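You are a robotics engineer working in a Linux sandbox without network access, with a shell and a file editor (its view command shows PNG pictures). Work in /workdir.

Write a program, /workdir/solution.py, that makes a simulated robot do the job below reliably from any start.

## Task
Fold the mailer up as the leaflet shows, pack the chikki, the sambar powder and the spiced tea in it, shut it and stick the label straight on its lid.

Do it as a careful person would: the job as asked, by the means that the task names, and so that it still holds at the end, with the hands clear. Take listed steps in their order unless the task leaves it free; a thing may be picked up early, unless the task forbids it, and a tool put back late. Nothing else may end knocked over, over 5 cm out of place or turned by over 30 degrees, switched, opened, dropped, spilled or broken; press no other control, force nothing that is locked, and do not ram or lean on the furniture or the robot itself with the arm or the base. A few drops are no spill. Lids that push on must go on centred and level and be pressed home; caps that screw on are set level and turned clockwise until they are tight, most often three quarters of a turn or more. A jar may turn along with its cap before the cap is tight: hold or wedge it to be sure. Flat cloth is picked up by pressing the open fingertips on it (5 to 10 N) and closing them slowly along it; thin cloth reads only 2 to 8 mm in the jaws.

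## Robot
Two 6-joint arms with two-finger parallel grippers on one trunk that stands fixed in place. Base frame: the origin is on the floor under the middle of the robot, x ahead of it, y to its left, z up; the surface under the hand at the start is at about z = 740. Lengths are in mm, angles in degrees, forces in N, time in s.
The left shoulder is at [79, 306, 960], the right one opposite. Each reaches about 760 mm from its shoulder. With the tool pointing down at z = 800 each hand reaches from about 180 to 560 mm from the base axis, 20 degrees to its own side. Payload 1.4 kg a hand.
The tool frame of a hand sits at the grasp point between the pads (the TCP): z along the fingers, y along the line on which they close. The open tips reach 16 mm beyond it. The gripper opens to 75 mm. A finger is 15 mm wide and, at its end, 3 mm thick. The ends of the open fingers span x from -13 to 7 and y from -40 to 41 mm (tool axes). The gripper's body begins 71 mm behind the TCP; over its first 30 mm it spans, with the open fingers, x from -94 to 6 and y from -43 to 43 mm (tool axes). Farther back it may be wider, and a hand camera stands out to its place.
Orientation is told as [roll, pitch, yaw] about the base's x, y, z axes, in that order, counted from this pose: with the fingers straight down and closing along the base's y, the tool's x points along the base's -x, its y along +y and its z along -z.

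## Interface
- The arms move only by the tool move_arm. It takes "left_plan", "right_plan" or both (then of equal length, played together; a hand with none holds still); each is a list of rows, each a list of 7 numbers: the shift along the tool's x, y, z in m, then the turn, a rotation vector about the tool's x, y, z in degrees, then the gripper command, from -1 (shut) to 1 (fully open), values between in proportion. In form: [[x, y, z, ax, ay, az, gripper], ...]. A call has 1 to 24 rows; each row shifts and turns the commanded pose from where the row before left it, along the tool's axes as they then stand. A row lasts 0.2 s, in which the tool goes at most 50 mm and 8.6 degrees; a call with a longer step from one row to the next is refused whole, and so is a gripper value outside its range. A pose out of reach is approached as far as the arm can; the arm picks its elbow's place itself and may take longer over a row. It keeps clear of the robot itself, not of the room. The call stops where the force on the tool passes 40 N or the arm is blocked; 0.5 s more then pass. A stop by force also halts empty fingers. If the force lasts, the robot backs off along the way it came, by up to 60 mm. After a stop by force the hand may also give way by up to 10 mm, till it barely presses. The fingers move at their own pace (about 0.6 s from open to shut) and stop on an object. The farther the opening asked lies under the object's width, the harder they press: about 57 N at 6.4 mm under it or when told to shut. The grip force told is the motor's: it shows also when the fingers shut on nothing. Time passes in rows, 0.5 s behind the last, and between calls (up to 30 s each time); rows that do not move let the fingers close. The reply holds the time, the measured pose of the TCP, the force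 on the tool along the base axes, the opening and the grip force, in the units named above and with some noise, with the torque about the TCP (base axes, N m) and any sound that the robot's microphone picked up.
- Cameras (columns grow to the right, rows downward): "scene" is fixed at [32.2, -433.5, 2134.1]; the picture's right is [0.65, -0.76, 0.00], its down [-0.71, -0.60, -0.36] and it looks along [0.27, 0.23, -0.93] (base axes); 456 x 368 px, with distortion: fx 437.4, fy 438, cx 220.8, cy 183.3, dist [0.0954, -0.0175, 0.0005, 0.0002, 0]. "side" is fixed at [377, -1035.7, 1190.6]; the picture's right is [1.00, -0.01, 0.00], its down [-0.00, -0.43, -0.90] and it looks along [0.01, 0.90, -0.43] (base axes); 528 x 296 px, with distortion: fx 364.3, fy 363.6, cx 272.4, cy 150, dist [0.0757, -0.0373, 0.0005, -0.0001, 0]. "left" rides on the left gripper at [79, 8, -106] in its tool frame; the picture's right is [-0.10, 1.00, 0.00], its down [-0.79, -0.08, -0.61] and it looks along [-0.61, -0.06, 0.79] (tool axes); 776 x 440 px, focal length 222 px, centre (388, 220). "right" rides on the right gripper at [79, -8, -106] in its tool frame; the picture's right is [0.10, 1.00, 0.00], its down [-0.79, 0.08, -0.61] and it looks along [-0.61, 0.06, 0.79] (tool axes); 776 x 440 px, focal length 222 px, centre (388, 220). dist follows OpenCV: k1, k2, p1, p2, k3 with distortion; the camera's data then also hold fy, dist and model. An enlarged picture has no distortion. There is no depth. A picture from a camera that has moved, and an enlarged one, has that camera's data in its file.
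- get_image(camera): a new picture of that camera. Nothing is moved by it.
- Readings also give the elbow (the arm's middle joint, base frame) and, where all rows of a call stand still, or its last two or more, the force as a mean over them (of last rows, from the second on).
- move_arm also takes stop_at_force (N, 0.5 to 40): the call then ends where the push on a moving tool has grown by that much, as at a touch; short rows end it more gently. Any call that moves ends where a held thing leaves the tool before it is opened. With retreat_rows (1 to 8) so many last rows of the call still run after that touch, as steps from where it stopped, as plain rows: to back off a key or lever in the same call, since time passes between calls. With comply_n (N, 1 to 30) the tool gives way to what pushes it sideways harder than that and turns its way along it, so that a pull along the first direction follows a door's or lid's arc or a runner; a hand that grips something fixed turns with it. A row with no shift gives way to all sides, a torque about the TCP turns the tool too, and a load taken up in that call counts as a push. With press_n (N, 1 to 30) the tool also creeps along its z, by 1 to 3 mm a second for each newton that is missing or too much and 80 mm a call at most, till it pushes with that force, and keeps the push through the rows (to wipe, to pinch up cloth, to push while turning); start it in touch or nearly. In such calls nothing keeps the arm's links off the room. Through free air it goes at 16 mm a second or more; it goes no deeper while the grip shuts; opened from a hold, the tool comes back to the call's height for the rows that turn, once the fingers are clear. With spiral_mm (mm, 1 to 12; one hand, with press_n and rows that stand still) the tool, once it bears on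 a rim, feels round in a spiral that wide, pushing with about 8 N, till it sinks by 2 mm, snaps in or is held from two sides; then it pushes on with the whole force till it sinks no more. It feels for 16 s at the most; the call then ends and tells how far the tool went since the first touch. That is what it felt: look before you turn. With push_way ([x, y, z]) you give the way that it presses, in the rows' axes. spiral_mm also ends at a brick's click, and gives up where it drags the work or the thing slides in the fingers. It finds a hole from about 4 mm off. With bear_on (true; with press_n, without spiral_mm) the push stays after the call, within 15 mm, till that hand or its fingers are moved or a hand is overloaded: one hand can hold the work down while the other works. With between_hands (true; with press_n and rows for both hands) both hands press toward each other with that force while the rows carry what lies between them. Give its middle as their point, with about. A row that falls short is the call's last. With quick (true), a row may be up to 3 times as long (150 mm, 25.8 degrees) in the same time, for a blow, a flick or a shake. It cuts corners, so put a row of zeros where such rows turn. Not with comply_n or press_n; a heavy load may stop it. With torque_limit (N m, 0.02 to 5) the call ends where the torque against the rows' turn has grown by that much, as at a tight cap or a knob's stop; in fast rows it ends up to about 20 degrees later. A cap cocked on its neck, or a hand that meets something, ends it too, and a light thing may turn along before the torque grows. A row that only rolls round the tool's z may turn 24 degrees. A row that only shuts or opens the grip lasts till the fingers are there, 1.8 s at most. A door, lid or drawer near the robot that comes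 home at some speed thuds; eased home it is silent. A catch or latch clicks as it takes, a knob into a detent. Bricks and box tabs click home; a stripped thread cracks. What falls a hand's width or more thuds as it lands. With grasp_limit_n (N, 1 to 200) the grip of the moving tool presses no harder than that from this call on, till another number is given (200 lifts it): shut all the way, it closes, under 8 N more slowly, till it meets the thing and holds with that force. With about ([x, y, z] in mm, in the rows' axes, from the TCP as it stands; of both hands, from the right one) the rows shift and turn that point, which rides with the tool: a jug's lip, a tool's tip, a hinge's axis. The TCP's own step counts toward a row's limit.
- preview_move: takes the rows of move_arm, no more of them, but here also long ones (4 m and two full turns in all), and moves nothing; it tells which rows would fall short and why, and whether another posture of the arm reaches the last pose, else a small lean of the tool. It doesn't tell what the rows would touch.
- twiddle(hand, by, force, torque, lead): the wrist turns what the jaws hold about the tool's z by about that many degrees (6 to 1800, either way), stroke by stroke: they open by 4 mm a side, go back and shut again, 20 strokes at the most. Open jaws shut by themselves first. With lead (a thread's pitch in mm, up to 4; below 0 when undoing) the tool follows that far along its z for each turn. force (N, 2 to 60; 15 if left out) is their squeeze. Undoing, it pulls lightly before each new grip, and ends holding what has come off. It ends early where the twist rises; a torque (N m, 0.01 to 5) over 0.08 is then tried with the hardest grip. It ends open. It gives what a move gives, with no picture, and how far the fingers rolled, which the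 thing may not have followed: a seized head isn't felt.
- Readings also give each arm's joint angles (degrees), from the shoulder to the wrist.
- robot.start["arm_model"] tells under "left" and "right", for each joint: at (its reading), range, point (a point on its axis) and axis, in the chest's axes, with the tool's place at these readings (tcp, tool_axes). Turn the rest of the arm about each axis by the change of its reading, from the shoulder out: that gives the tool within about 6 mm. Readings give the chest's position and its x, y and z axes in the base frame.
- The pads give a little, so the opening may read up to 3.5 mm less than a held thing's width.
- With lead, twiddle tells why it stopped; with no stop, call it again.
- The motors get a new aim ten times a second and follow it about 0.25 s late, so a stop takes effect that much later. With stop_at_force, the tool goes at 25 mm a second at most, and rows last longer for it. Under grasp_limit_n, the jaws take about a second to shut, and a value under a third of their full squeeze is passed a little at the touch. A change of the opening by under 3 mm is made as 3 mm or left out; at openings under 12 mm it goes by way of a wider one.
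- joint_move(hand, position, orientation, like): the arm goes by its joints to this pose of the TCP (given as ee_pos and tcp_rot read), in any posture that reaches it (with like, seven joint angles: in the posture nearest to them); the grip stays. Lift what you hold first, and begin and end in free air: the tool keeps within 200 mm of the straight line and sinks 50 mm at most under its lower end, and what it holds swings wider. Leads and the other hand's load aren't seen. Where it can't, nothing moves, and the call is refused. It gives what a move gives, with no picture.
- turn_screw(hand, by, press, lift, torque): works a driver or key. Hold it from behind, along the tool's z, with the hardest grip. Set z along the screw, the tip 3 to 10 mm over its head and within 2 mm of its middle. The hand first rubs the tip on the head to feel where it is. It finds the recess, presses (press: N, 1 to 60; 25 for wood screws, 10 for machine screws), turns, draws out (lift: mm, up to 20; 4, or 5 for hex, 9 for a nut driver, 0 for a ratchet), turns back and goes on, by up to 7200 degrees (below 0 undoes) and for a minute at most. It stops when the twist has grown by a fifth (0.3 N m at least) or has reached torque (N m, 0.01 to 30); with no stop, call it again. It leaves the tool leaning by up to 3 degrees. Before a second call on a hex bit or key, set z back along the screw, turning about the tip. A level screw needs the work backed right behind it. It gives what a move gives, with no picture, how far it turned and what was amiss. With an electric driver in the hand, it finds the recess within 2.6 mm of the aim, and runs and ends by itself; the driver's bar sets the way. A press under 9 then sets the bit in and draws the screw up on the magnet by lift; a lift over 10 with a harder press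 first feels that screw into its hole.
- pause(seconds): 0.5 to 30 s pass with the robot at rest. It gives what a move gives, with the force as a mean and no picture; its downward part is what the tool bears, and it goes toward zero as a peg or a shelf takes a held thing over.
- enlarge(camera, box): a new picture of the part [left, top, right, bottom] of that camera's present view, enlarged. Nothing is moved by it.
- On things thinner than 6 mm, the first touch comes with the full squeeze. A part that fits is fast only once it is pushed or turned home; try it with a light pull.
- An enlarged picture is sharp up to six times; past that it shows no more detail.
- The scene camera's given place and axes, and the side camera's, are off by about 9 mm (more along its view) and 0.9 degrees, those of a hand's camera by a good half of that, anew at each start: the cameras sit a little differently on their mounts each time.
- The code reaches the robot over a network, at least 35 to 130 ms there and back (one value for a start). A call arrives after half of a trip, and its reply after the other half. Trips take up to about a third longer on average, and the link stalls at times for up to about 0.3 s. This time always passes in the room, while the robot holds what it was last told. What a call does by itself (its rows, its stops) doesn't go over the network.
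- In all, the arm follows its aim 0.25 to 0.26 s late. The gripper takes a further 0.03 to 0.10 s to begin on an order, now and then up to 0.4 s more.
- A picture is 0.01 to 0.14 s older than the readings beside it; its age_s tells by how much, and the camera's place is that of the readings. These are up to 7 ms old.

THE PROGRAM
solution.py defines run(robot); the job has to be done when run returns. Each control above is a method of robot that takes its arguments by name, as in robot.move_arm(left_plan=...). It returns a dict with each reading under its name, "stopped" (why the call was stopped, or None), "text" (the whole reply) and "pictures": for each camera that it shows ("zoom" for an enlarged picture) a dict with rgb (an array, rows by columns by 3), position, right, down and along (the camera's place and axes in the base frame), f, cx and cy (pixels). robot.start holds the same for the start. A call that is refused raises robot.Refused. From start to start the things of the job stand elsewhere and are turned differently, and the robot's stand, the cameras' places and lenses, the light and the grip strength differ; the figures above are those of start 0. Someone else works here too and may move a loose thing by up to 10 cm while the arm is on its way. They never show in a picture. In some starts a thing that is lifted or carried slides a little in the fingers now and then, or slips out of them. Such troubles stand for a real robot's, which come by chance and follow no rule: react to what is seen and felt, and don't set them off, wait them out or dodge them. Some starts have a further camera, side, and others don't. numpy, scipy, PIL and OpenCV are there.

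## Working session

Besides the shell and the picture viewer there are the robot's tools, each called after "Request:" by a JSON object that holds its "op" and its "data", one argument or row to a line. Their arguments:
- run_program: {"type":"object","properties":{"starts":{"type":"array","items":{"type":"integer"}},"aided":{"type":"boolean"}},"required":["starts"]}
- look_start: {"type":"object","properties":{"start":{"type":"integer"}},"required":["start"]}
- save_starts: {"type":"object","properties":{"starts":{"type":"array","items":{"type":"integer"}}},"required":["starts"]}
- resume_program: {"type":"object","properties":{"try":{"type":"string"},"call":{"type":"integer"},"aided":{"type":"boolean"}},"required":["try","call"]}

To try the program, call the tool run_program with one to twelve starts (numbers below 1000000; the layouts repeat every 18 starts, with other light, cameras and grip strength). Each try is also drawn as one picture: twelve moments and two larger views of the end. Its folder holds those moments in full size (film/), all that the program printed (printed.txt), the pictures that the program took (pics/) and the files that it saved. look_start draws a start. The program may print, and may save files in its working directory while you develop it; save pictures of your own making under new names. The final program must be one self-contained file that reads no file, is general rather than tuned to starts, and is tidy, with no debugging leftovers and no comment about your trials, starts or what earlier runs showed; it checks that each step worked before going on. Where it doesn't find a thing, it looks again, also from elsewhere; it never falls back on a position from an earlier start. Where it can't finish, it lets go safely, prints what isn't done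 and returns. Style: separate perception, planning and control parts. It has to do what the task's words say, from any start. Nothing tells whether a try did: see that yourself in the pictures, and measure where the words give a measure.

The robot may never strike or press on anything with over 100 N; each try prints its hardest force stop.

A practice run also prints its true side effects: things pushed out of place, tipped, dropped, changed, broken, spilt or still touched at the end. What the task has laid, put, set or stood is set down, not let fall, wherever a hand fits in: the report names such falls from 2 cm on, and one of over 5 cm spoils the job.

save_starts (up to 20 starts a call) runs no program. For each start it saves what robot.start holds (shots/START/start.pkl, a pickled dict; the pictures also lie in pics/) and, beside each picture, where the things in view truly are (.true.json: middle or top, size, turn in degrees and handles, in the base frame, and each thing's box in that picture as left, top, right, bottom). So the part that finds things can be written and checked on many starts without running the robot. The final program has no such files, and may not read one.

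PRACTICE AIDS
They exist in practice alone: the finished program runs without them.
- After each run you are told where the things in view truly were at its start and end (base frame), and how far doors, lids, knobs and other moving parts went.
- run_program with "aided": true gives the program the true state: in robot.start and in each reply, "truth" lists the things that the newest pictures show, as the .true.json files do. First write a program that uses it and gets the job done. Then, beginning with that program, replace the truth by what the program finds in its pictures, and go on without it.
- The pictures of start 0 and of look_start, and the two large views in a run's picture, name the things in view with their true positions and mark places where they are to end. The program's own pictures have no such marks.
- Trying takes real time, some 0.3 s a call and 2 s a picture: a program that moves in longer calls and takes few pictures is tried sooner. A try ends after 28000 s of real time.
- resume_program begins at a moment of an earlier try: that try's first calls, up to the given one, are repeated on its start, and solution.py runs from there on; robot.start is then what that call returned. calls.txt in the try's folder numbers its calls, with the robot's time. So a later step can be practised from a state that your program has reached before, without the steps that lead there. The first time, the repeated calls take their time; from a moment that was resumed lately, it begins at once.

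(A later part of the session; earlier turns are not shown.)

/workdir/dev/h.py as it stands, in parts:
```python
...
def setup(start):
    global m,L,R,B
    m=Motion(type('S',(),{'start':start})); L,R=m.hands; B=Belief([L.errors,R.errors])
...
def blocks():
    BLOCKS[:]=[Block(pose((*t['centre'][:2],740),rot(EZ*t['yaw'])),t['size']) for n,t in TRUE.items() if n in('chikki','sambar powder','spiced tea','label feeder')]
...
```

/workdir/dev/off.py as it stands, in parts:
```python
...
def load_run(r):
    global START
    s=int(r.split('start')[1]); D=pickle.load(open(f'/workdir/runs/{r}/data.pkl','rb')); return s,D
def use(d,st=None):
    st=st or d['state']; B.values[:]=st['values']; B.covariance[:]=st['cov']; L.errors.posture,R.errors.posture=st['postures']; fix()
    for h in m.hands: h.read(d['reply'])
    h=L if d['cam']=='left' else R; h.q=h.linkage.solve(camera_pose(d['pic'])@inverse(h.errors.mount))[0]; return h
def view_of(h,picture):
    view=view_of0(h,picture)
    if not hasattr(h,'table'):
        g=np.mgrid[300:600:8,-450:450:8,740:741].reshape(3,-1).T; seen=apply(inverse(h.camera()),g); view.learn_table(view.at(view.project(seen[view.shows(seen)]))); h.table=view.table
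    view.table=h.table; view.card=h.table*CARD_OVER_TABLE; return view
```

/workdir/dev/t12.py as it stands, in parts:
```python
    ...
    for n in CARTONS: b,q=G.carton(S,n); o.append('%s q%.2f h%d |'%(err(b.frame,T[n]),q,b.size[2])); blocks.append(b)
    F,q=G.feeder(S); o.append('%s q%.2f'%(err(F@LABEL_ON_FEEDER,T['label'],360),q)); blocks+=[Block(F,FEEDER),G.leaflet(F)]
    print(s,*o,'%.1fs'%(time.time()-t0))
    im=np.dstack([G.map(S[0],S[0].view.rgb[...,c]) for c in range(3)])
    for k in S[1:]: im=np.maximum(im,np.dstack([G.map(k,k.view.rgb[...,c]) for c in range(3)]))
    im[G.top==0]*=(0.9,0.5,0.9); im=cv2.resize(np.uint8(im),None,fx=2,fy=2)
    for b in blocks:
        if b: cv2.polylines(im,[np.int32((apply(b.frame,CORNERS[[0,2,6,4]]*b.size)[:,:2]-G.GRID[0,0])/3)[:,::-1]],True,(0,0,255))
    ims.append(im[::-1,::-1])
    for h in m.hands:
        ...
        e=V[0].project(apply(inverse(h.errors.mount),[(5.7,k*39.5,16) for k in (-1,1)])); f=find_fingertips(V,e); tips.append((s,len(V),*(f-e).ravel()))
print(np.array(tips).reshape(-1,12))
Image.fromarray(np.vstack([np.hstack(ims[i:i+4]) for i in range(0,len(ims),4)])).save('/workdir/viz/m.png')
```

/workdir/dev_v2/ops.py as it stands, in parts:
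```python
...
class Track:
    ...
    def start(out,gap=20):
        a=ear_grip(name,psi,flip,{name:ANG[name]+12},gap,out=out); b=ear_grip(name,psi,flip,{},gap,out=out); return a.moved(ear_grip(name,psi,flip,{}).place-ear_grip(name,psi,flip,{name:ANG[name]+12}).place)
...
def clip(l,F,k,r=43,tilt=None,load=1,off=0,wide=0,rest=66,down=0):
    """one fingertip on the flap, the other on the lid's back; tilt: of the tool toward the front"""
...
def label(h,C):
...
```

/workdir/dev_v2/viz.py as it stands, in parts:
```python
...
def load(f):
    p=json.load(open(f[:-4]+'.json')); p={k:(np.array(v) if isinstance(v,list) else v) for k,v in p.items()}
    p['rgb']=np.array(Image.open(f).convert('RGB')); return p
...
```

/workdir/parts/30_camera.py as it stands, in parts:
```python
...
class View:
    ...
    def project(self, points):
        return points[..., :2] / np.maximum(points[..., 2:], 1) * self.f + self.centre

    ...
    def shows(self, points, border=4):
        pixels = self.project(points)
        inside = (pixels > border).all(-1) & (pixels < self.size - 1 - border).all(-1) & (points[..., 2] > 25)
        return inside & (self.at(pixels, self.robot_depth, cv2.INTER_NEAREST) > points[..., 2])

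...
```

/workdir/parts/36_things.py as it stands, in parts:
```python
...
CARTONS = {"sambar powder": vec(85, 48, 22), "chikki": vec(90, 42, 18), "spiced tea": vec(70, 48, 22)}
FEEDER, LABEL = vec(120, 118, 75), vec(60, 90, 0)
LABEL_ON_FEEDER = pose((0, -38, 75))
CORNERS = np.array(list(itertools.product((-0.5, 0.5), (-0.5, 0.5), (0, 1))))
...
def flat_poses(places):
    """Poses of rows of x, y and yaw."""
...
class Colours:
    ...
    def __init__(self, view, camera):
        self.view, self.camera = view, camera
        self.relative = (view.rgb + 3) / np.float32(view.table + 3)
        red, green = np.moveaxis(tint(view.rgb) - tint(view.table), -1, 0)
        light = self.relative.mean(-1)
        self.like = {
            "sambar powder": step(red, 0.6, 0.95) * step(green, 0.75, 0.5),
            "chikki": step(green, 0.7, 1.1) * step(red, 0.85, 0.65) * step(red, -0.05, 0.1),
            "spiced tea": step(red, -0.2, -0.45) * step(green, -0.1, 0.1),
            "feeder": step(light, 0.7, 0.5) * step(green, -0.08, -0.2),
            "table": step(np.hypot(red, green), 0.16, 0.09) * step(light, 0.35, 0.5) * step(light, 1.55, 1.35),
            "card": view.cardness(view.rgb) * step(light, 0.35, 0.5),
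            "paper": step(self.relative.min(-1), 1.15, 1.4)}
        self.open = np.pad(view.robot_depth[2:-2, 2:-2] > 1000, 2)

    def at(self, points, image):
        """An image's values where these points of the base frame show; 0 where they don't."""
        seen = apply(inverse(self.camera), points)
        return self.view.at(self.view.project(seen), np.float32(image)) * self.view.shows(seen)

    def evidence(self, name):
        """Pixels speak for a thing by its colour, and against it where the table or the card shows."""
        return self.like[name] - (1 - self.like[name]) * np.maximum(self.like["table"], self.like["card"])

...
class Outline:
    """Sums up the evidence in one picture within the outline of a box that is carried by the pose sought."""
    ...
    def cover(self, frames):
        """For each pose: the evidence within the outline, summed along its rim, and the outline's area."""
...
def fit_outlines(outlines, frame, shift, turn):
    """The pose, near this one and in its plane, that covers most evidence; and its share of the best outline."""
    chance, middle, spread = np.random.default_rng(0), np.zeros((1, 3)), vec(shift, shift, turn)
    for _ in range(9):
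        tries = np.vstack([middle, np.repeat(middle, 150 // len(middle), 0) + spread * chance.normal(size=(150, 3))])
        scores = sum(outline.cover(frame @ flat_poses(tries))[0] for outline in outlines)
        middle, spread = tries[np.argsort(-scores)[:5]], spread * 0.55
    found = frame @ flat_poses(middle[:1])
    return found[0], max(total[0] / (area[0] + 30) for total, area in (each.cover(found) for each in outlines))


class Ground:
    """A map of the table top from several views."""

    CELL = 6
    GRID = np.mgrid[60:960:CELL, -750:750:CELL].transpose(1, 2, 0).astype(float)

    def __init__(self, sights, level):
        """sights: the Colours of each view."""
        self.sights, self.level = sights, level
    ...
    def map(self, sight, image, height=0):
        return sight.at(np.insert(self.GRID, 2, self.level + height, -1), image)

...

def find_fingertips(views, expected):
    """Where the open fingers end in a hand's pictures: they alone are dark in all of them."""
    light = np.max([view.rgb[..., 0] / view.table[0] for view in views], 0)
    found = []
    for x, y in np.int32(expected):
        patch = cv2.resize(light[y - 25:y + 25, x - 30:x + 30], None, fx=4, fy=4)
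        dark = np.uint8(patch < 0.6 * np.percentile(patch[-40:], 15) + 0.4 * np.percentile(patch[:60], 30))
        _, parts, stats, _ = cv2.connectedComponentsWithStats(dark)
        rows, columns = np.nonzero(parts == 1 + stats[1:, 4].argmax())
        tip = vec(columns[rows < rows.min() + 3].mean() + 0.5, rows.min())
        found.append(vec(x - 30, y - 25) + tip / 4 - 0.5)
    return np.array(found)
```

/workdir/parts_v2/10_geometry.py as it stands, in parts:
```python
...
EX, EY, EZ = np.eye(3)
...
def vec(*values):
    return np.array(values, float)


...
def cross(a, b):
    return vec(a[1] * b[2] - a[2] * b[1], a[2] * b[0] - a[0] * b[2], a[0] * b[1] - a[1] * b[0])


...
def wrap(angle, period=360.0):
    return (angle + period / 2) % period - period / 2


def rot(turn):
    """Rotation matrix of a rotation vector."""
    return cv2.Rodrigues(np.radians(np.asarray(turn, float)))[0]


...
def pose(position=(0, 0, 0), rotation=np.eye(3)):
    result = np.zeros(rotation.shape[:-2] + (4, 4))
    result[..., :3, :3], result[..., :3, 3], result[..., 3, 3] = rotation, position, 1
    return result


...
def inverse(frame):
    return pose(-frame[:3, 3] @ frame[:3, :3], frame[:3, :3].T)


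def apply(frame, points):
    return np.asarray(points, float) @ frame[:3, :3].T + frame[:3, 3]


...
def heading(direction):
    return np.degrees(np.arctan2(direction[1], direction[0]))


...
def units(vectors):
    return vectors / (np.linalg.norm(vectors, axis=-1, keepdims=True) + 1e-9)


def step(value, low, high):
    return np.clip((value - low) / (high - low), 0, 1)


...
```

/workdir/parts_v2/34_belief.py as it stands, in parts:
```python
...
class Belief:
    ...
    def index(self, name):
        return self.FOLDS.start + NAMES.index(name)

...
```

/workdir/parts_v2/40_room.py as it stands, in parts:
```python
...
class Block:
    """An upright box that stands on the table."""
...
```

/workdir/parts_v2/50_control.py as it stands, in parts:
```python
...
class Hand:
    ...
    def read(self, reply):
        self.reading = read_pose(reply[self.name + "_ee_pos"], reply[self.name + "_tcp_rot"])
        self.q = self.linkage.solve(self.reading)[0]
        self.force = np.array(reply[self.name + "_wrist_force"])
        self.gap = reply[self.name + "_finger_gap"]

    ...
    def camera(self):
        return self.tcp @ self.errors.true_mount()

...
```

View /workdir/viz/m.png

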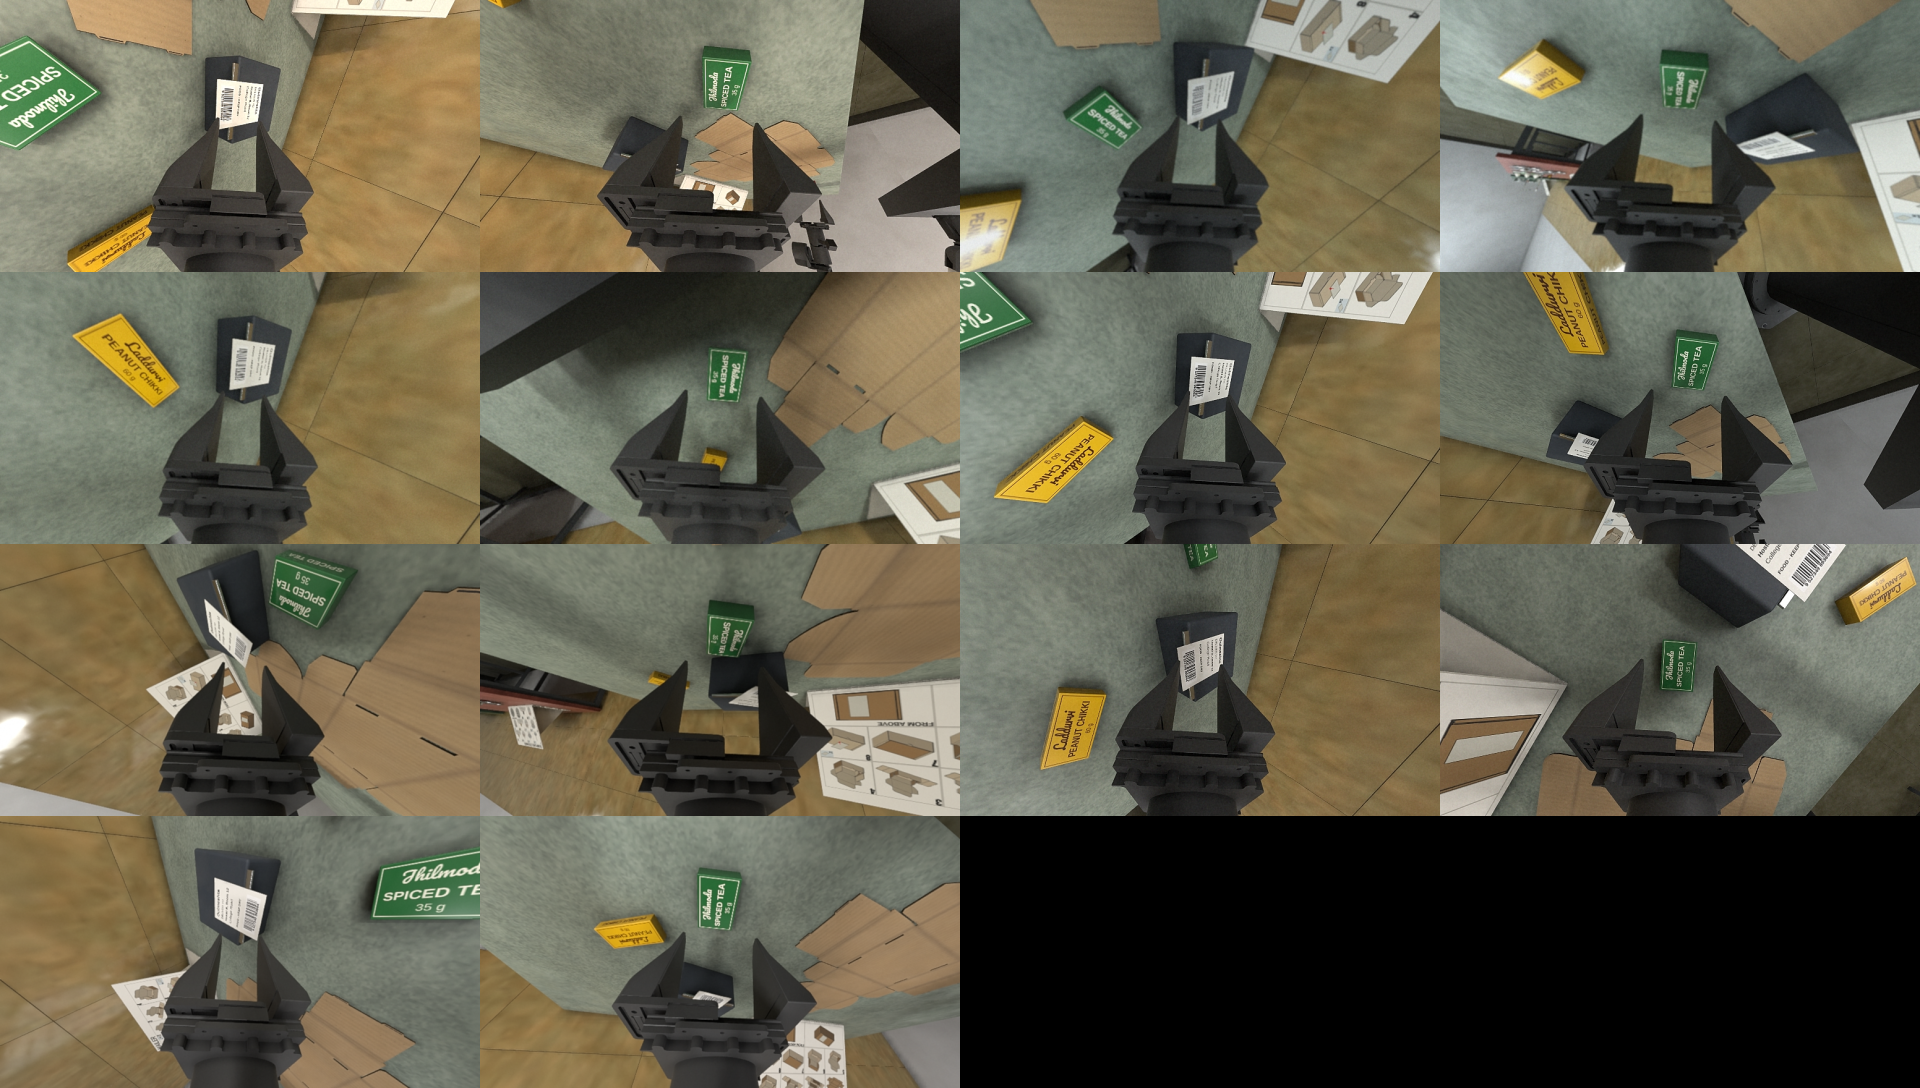

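```bash
cd /workdir && cat > dev/t13.py <<'EOF'
exec(open('/workdir/dev/off.py').read())
ims=[]
for s,i in ((0,3),(0,2),(1,'spiced tea'),(2,'label'),(4,3),(4,'label')):
    _,D=load_run(f'081_start{s}'); setup(pickle.load(open(f'/workdir/shots/{s}/start.pkl','rb'))); T=D[3]['truth']
    d=D[i] if isinstance(i,int) else [d for d in D if d.get('tag')==i][0]
    h=use(d,D[-1]['state']); v=view_of(h,d['pic']); t=T['label']; F=pose((*t['centre'][:2],740),rot(EZ*t['yaw']))@pose((0,38,0))
    p=v.project(apply(inverse(h.camera())@F,CORNERS*FEEDER)); c=v.project(apply(inverse(h.camera())@F,EZ*40)).astype(int)
    im=cv2.resize(d['pic']['rgb'],None,fx=3,fy=3,interpolation=cv2.INTER_CUBIC); im=np.uint8(255*(im/255)**0.6)
    for f in FACES: cv2.polylines(im,[np.int32(p[f]*3+1)],True,(255,0,0))
    im=np.pad(im,((400,400),(400,400),(0,0))); ims.append(im[c[1]*3+400-250:c[1]*3+400+250,c[0]*3+400-300:c[0]*3+400+300])
    print(s,T.get('label feeder'))
Image.fromarray(np.vstack([np.hstack(ims[:3]),np.hstack(ims[3:])])).save('m.png')
EOF
python3 dev/t13.py
```

```text
0 {'name': 'label feeder', 'centre': [614.0, -310.0, 777.0], 'size': [120.0, 118.0, 75.0], 'yaw': -78.0, 'tilt': 0, 'foot_top_z': [740.0, 815.0]}
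0 {'name': 'label feeder', 'centre': [614.0, -310.0, 777.0], 'size': [120.0, 118.0, 75.0], 'yaw': -78.0, 'tilt': 0, 'foot_top_z': [740.0, 815.0]}
1 {'name': 'label feeder', 'centre': [637.0, -302.0, 777.0], 'size': [120.0, 118.0, 75.0], 'yaw': -73.0, 'tilt': 0, 'foot_top_z': [740.0, 815.0]}
2 {'name': 'label feeder', 'centre': [576.0, -233.0, 777.0], 'size': [120.0, 118.0, 75.0], 'yaw': -72.0, 'tilt': 0, 'foot_top_z': [740.0, 815.0]}
4 {'name': 'label feeder', 'centre': [595.0, -228.0, 777.0], 'size': [120.0, 118.0, 75.0], 'yaw': -80.0, 'tilt': 0, 'foot_top_z': [740.0, 815.0]}
4 {'name': 'label feeder', 'centre': [595.0, -228.0, 777.0], 'size': [120.0, 118.0, 75.0], 'yaw': -80.0, 'tilt': 0, 'foot_top_z': [740.0, 815.0]}
```

View /workdir/viz/m.png

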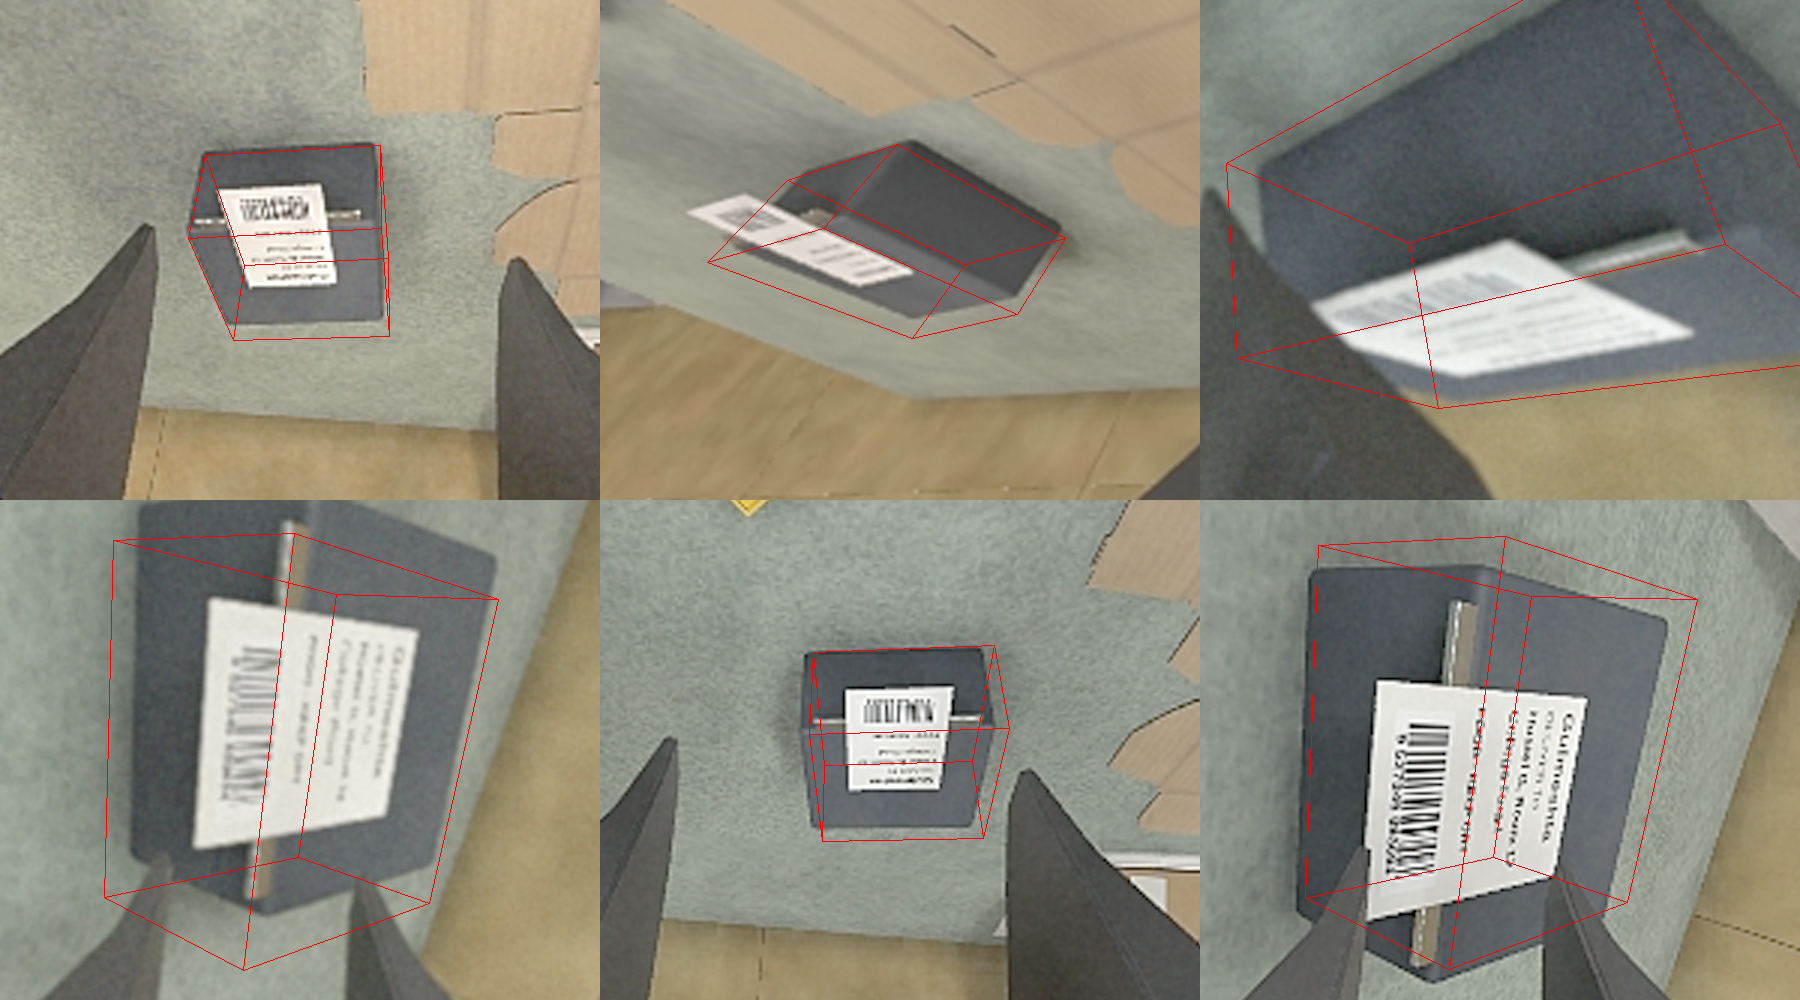

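```bash
cd /workdir && python3 - <<'EOF'
s=open('parts/36_things.py').read()
s=s.replace('"feeder": step(light, 0.7, 0.5) * step(green, -0.08, -0.2),','"feeder": step(light, 0.85, 0.7) * step(green, -0.05, -0.11) * step(np.abs(red), 0.2, 0.1),')
s=s.replace('"table": step(np.hypot(red, green), 0.16, 0.09) * step(light, 0.35, 0.5) * step(light, 1.55, 1.35),','"table": step(np.hypot(red, green), 0.16, 0.09) * step(light, 0.4, 0.6) * step(light, 1.55, 1.35),')
s=s.replace("        light = self.relative.mean(-1)\n        self.like","        self.light = light = self.relative.mean(-1)\n        self.like")
a=s.index('class Ground:'); b=s.index('def find_fingertips')
s=s[:a]+'''def find_front_edge(sights, level):
    """The pose of the table's front edge, with x onto the table: there the dark floor ends and the top begins."""
    x, yaw = np.mgrid[90:400:3, -30:31]
    frames = pose((0, 0, level)) @ flat_poses(np.stack([x, 0 * x, yaw], -1))
    line, score = np.c_[np.zeros(41), np.linspace(-400, 400, 41), np.zeros(41)], 0
    for sight in sights:
        floor, top = (sight.at((line + EX * off) @ np.swapaxes(frames[..., :3, :3], -1, -2) + frames[..., None, :3, 3],
                               sight.light) for off in (-6, 6))
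        score += (np.log((top + 0.02) / (floor + 0.02)).clip(-0.2, 0.4) * (floor > 0) * (top > 0)).sum(-1)
    return frames[np.unravel_index(score.argmax(), score.shape)]


class Ground:
    """The table top as a map, on which things are sought."""

    CELL, DEPTH = 6, 620
    GRID = np.mgrid[60:960:CELL, -750:750:CELL].transpose(1, 2, 0).astype(float)

    def __init__(self, sights, level):
        """sights: the Colours of some views."""
        self.level, self.edge = level, find_front_edge(sights, level)
        self.points = np.insert(self.GRID, 2, level, -1)
        self.on_table = np.abs(self.inside(self.points) - self.DEPTH / 2) < self.DEPTH / 2
        seen = np.max([each.at(self.points, each.like["table"]) for each in sights], 0) * self.on_table
        bare = cv2.medianBlur(np.uint8(seen > 0.4), 5)
        self.bare = cv2.distanceTransform(np.pad(bare, 1), cv2.DIST_L2, 5)[1:-1, 1:-1] * self.CELL

    def inside(self, points):
        """How far behind the table's front edge these points lie."""
        return apply(inverse(self.edge), points)[..., 0]

    def spot(self, sights, name, height, width, near=None):
        """The place on the table that shows most of a thing's colour."""
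        seen = sum(each.at(self.points + EZ * height, each.like[name]) for each in sights) * self.on_table
        if near is not None:
            seen *= np.linalg.norm(self.GRID - near[:2], axis=-1) < 170
        seen = cv2.GaussianBlur(seen, (0, 0), width / 3 / self.CELL)
        return pose(self.points[np.unravel_index(seen.argmax(), seen.shape)])

    def carton(self, sights, name, near=None, tumbled=False):
        """A carton, lying flat or, if it has tumbled, maybe on its side; and how well it shows."""
        start, found = self.spot(sights, name, 18, 50, near), []
        for size in [CARTONS[name]] + [CARTONS[name][[0, 2, 1]]] * tumbled:
            outlines = [Outline(each, each.evidence(name), size) for each in sights]
            frame, total, share = fit_outlines(outlines, start, 8, 60)
            found.append((total * (0.9 if found else 1), Block(frame, size), share))
        return max(found, key=lambda each: each[0])[1:]

    def feeder(self, sights, near=None):
        """The feeder's pose, with the label's free end toward its -y, and how well it shows."""
        outlines = [Outline(each, each.evidence("feeder"), FEEDER) for each in sights]
        frame, _, share = fit_outlines(outlines, self.spot(sights, "feeder", 30, 130, near), 20, 40)
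        labels = [Outline(each, 2 * each.like["paper"] - 1, LABEL, LABEL_ON_FEEDER) for each in sights]
        turns = frame @ flat_poses([(0, 0, yaw) for yaw in (0, 90, 180, 270)])
        frame = turns[sum(label.cover(turns)[0] for label in labels).argmax()]
        return fit_outlines(outlines + labels, frame, 4, 3)[0], share

    def leaflet(self, sights, label):
        """The room that the leaflet takes up, leaning back from its foot; None if it isn't near."""
        white = np.zeros(self.GRID.shape[:2], bool)
        for each in sights:
            eye = each.camera[:3, 3]
            past_label = np.linalg.norm(np.cross(units(self.points - eye), label - eye), axis=-1) > 75
            white |= (each.at(self.points, each.like["paper"]) > 0.5) & past_label
        white &= (self.inside(self.points) > 300) & (np.abs(self.GRID[..., 1]) < 520)
        _, parts, stats, _ = cv2.connectedComponentsWithStats(np.uint8(white))
        points = self.GRID[np.isin(parts, 1 + np.flatnonzero(stats[1:, 4] > 150))]
        if len(points) < 100:
            return None
        feet = []
        for yaw in range(-40, 41, 2):
            local = points @ rot(EZ * yaw)[:2, :2]
            foot = local[local[:, 0] < np.percentile(local[:, 0], 0.5) + 15]
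            feet.append((len(foot), yaw, foot[:, 0].min(), foot[:, 1].min(), foot[:, 1].max()))
        _, yaw, x, low, high = max(feet)
        foot = pose(rotation=rot(EZ * yaw)) @ pose((x, (low + high) / 2, self.level), rot(EY * 20))
        return Block(foot @ pose((60, 0, 0)), (120, high - low + 20, 320))


'''+s[b:]
s=s.replace('''    """The pose, near this one and in its plane, that covers most evidence; and its share of the best outline."""''','''    """The pose, near this one and in its plane, that covers most evidence; that evidence; and its best share."""''')
s=s.replace('''    found = frame @ flat_poses(middle[:1])
    return found[0], max(total[0] / (area[0] + 30) for total, area in (each.cover(found) for each in outlines))''','''    found = frame @ flat_poses(middle[:1])
    totals, areas = np.hstack([outline.cover(found) for outline in outlines])
    return found[0], totals.sum(), (totals / (areas + 30)).max()''')
s=s.replace("vec(120, 118, 75), vec(60, 90, 0)","vec(120, 112, 73), vec(60, 90, 0)").replace("pose((0, -38, 75))","pose((0, -40, 75))")
open('parts/36_things.py','w').write(s)
t=open('dev/t12.py').read()
t=t.replace("G.leaflet(F)","G.leaflet(S,(F@LABEL_ON_FEEDER)[:3,3])").replace("G.map(S[0],S[0].view.rgb[...,c])","S[0].at(G.points,S[0].view.rgb[...,c])").replace("G.map(k,k.view.rgb[...,c])","k.at(G.points,k.view.rgb[...,c])").replace("G.top==0","(G.bare<10)")
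t=t.replace("    ims.append(im[::-1,::-1])","    cv2.polylines(im,[np.int32((apply(G.edge,[(0,-700,0),(0,700,0)])[:,:2]-G.GRID[0,0])/3)[:,::-1]],True,(255,255,0)); print('   edge',G.edge[0,3],heading(G.edge[:,0]),'leaflet',blocks[-1] and (apply(inverse(G.edge)@blocks[-1].frame,(-60,0,0)),wrap(heading(blocks[-1].frame[:,0])-heading(G.edge[:,0])).round(),blocks[-1].size[1].round()))\n    ims.append(im[::-1,::-1])")
t=t.replace("print(np.array(tips).reshape(-1,12))\n","")
open('dev/t12.py','w').write(t)
EOF
python3 dev/t12.py
```

```text
0    5    1   -3 q0.57 h22 |   -2    2   -1 q0.69 h18 |   -0    2   -0 q0.47 h22 |    1    2   -0 q0.60 1.2s
   edge 255.0 0.0 leaflet (array([452.9, 120.3,  -0. ]), np.float64(10.0), np.float64(441.0))
1   -4    6    2 q0.34 h22 |   13   -5    2 q0.71 h18 |    8    6   -1 q0.36 h22 |   14    6    2 q0.59 1.1s
   edge 264.0 2.0 leaflet (array([480.5,  -6.3,  -0. ]), np.float64(4.0), np.float64(442.0))
2  -15   10   -2 q0.44 h22 |   20    5    1 q0.67 h18 |   15    1    8 q0.57 h22 |   22   13    4 q0.56 1.1s
   edge 195.0 4.0 leaflet (array([402.8, 220.1,  -0. ]), np.float64(2.0), np.float64(435.0))
3    7   -2   -5 q0.53 h22 |   -5   -1   -3 q0.62 h18 |   -4   -0    1 q0.46 h22 |   -2   -6    0 q0.59 1.1s
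   edge 228.0 -1.0 leaflet (array([476.8, 106.8,  -0. ]), np.float64(3.0), np.float64(470.0))
4    6   -2   -0 q0.51 h22 |   -3    1   -0 q0.59 h18 |   -2    1   -0 q0.68 h22 |   -3   -1    2 q0.51 1.1s
   edge 264.0 -1.0 leaflet (array([475.5, 184.9,  -0. ]), np.float64(3.0), np.float64(458.0))
5  -11   -2   -2 q0.51 h22 |   17   -4    0 q0.74 h18 |   14   -1    3 q0.50 h22 |   18   10    1 q0.51 1.1s
   edge 228.0 3.0000000000000004 leaflet (array([454.1, 287.4,  -0. ]), np.float64(3.0), np.float64(430.0))
6   -4   -8    2 q0.55 h22 |    9   -2    2 q0.79 h18 |    7    3    2 q0.49 h22 |    9    0    2 q0.60 1.1s
   edge 195.0 1.0 leaflet (array([461.6, 216.3,  -0. ]), np.float64(3.0), np.float64(434.0))
7    2   -2    0 q0.34 h22 |    3   -2    2 q0.65 h18 |    3   -1    1 q0.47 h22 |    4    0    1 q0.52 1.3s
   edge 267.0 0.0 leaflet (array([480.6, 190.5,  -0. ]), np.float64(6.0), np.float64(467.0))
8    0    1   -2 q0.62 h22 |    5   -3    1 q0.61 h18 |    4   -1    1 q0.53 h22 |    5    1    4 q0.47 1.1s
   edge 216.0 0.0 leaflet (array([492.,  87.,  -0.]), np.float64(0.0), np.float64(458.0))
9   11   -5   -1 q0.52 h22 |   -7   -3   -1 q0.68 h18 |   -7    0   -2 q0.44 h22 |   -0   -5   -1 q0.52 1.1s
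   edge 222.0 -1.0 leaflet (array([480.2, 333. ,  -0. ]), np.float64(-1.0), np.float64(404.0))
11    1   -5  -31 q0.30 h22 |   -5    3   -4 q0.57 h18 |   -7    3   -0 q0.47 h22 |   -4   -2    1 q0.43 1.2s
   edge 210.0 -1.0 leaflet (array([504.7, 305.9,  -0. ]), np.float64(1.0), np.float64(422.0))
12   -3   -2    0 q0.45 h22 |    6    2    1 q0.63 h18 |    5    1    2 q0.41 h22 |    4    2    2 q0.45 1.2s
   edge 222.0 0.0 leaflet (array([487.1, 182. ,  -0. ]), np.float64(4.0), np.float64(459.0))
```

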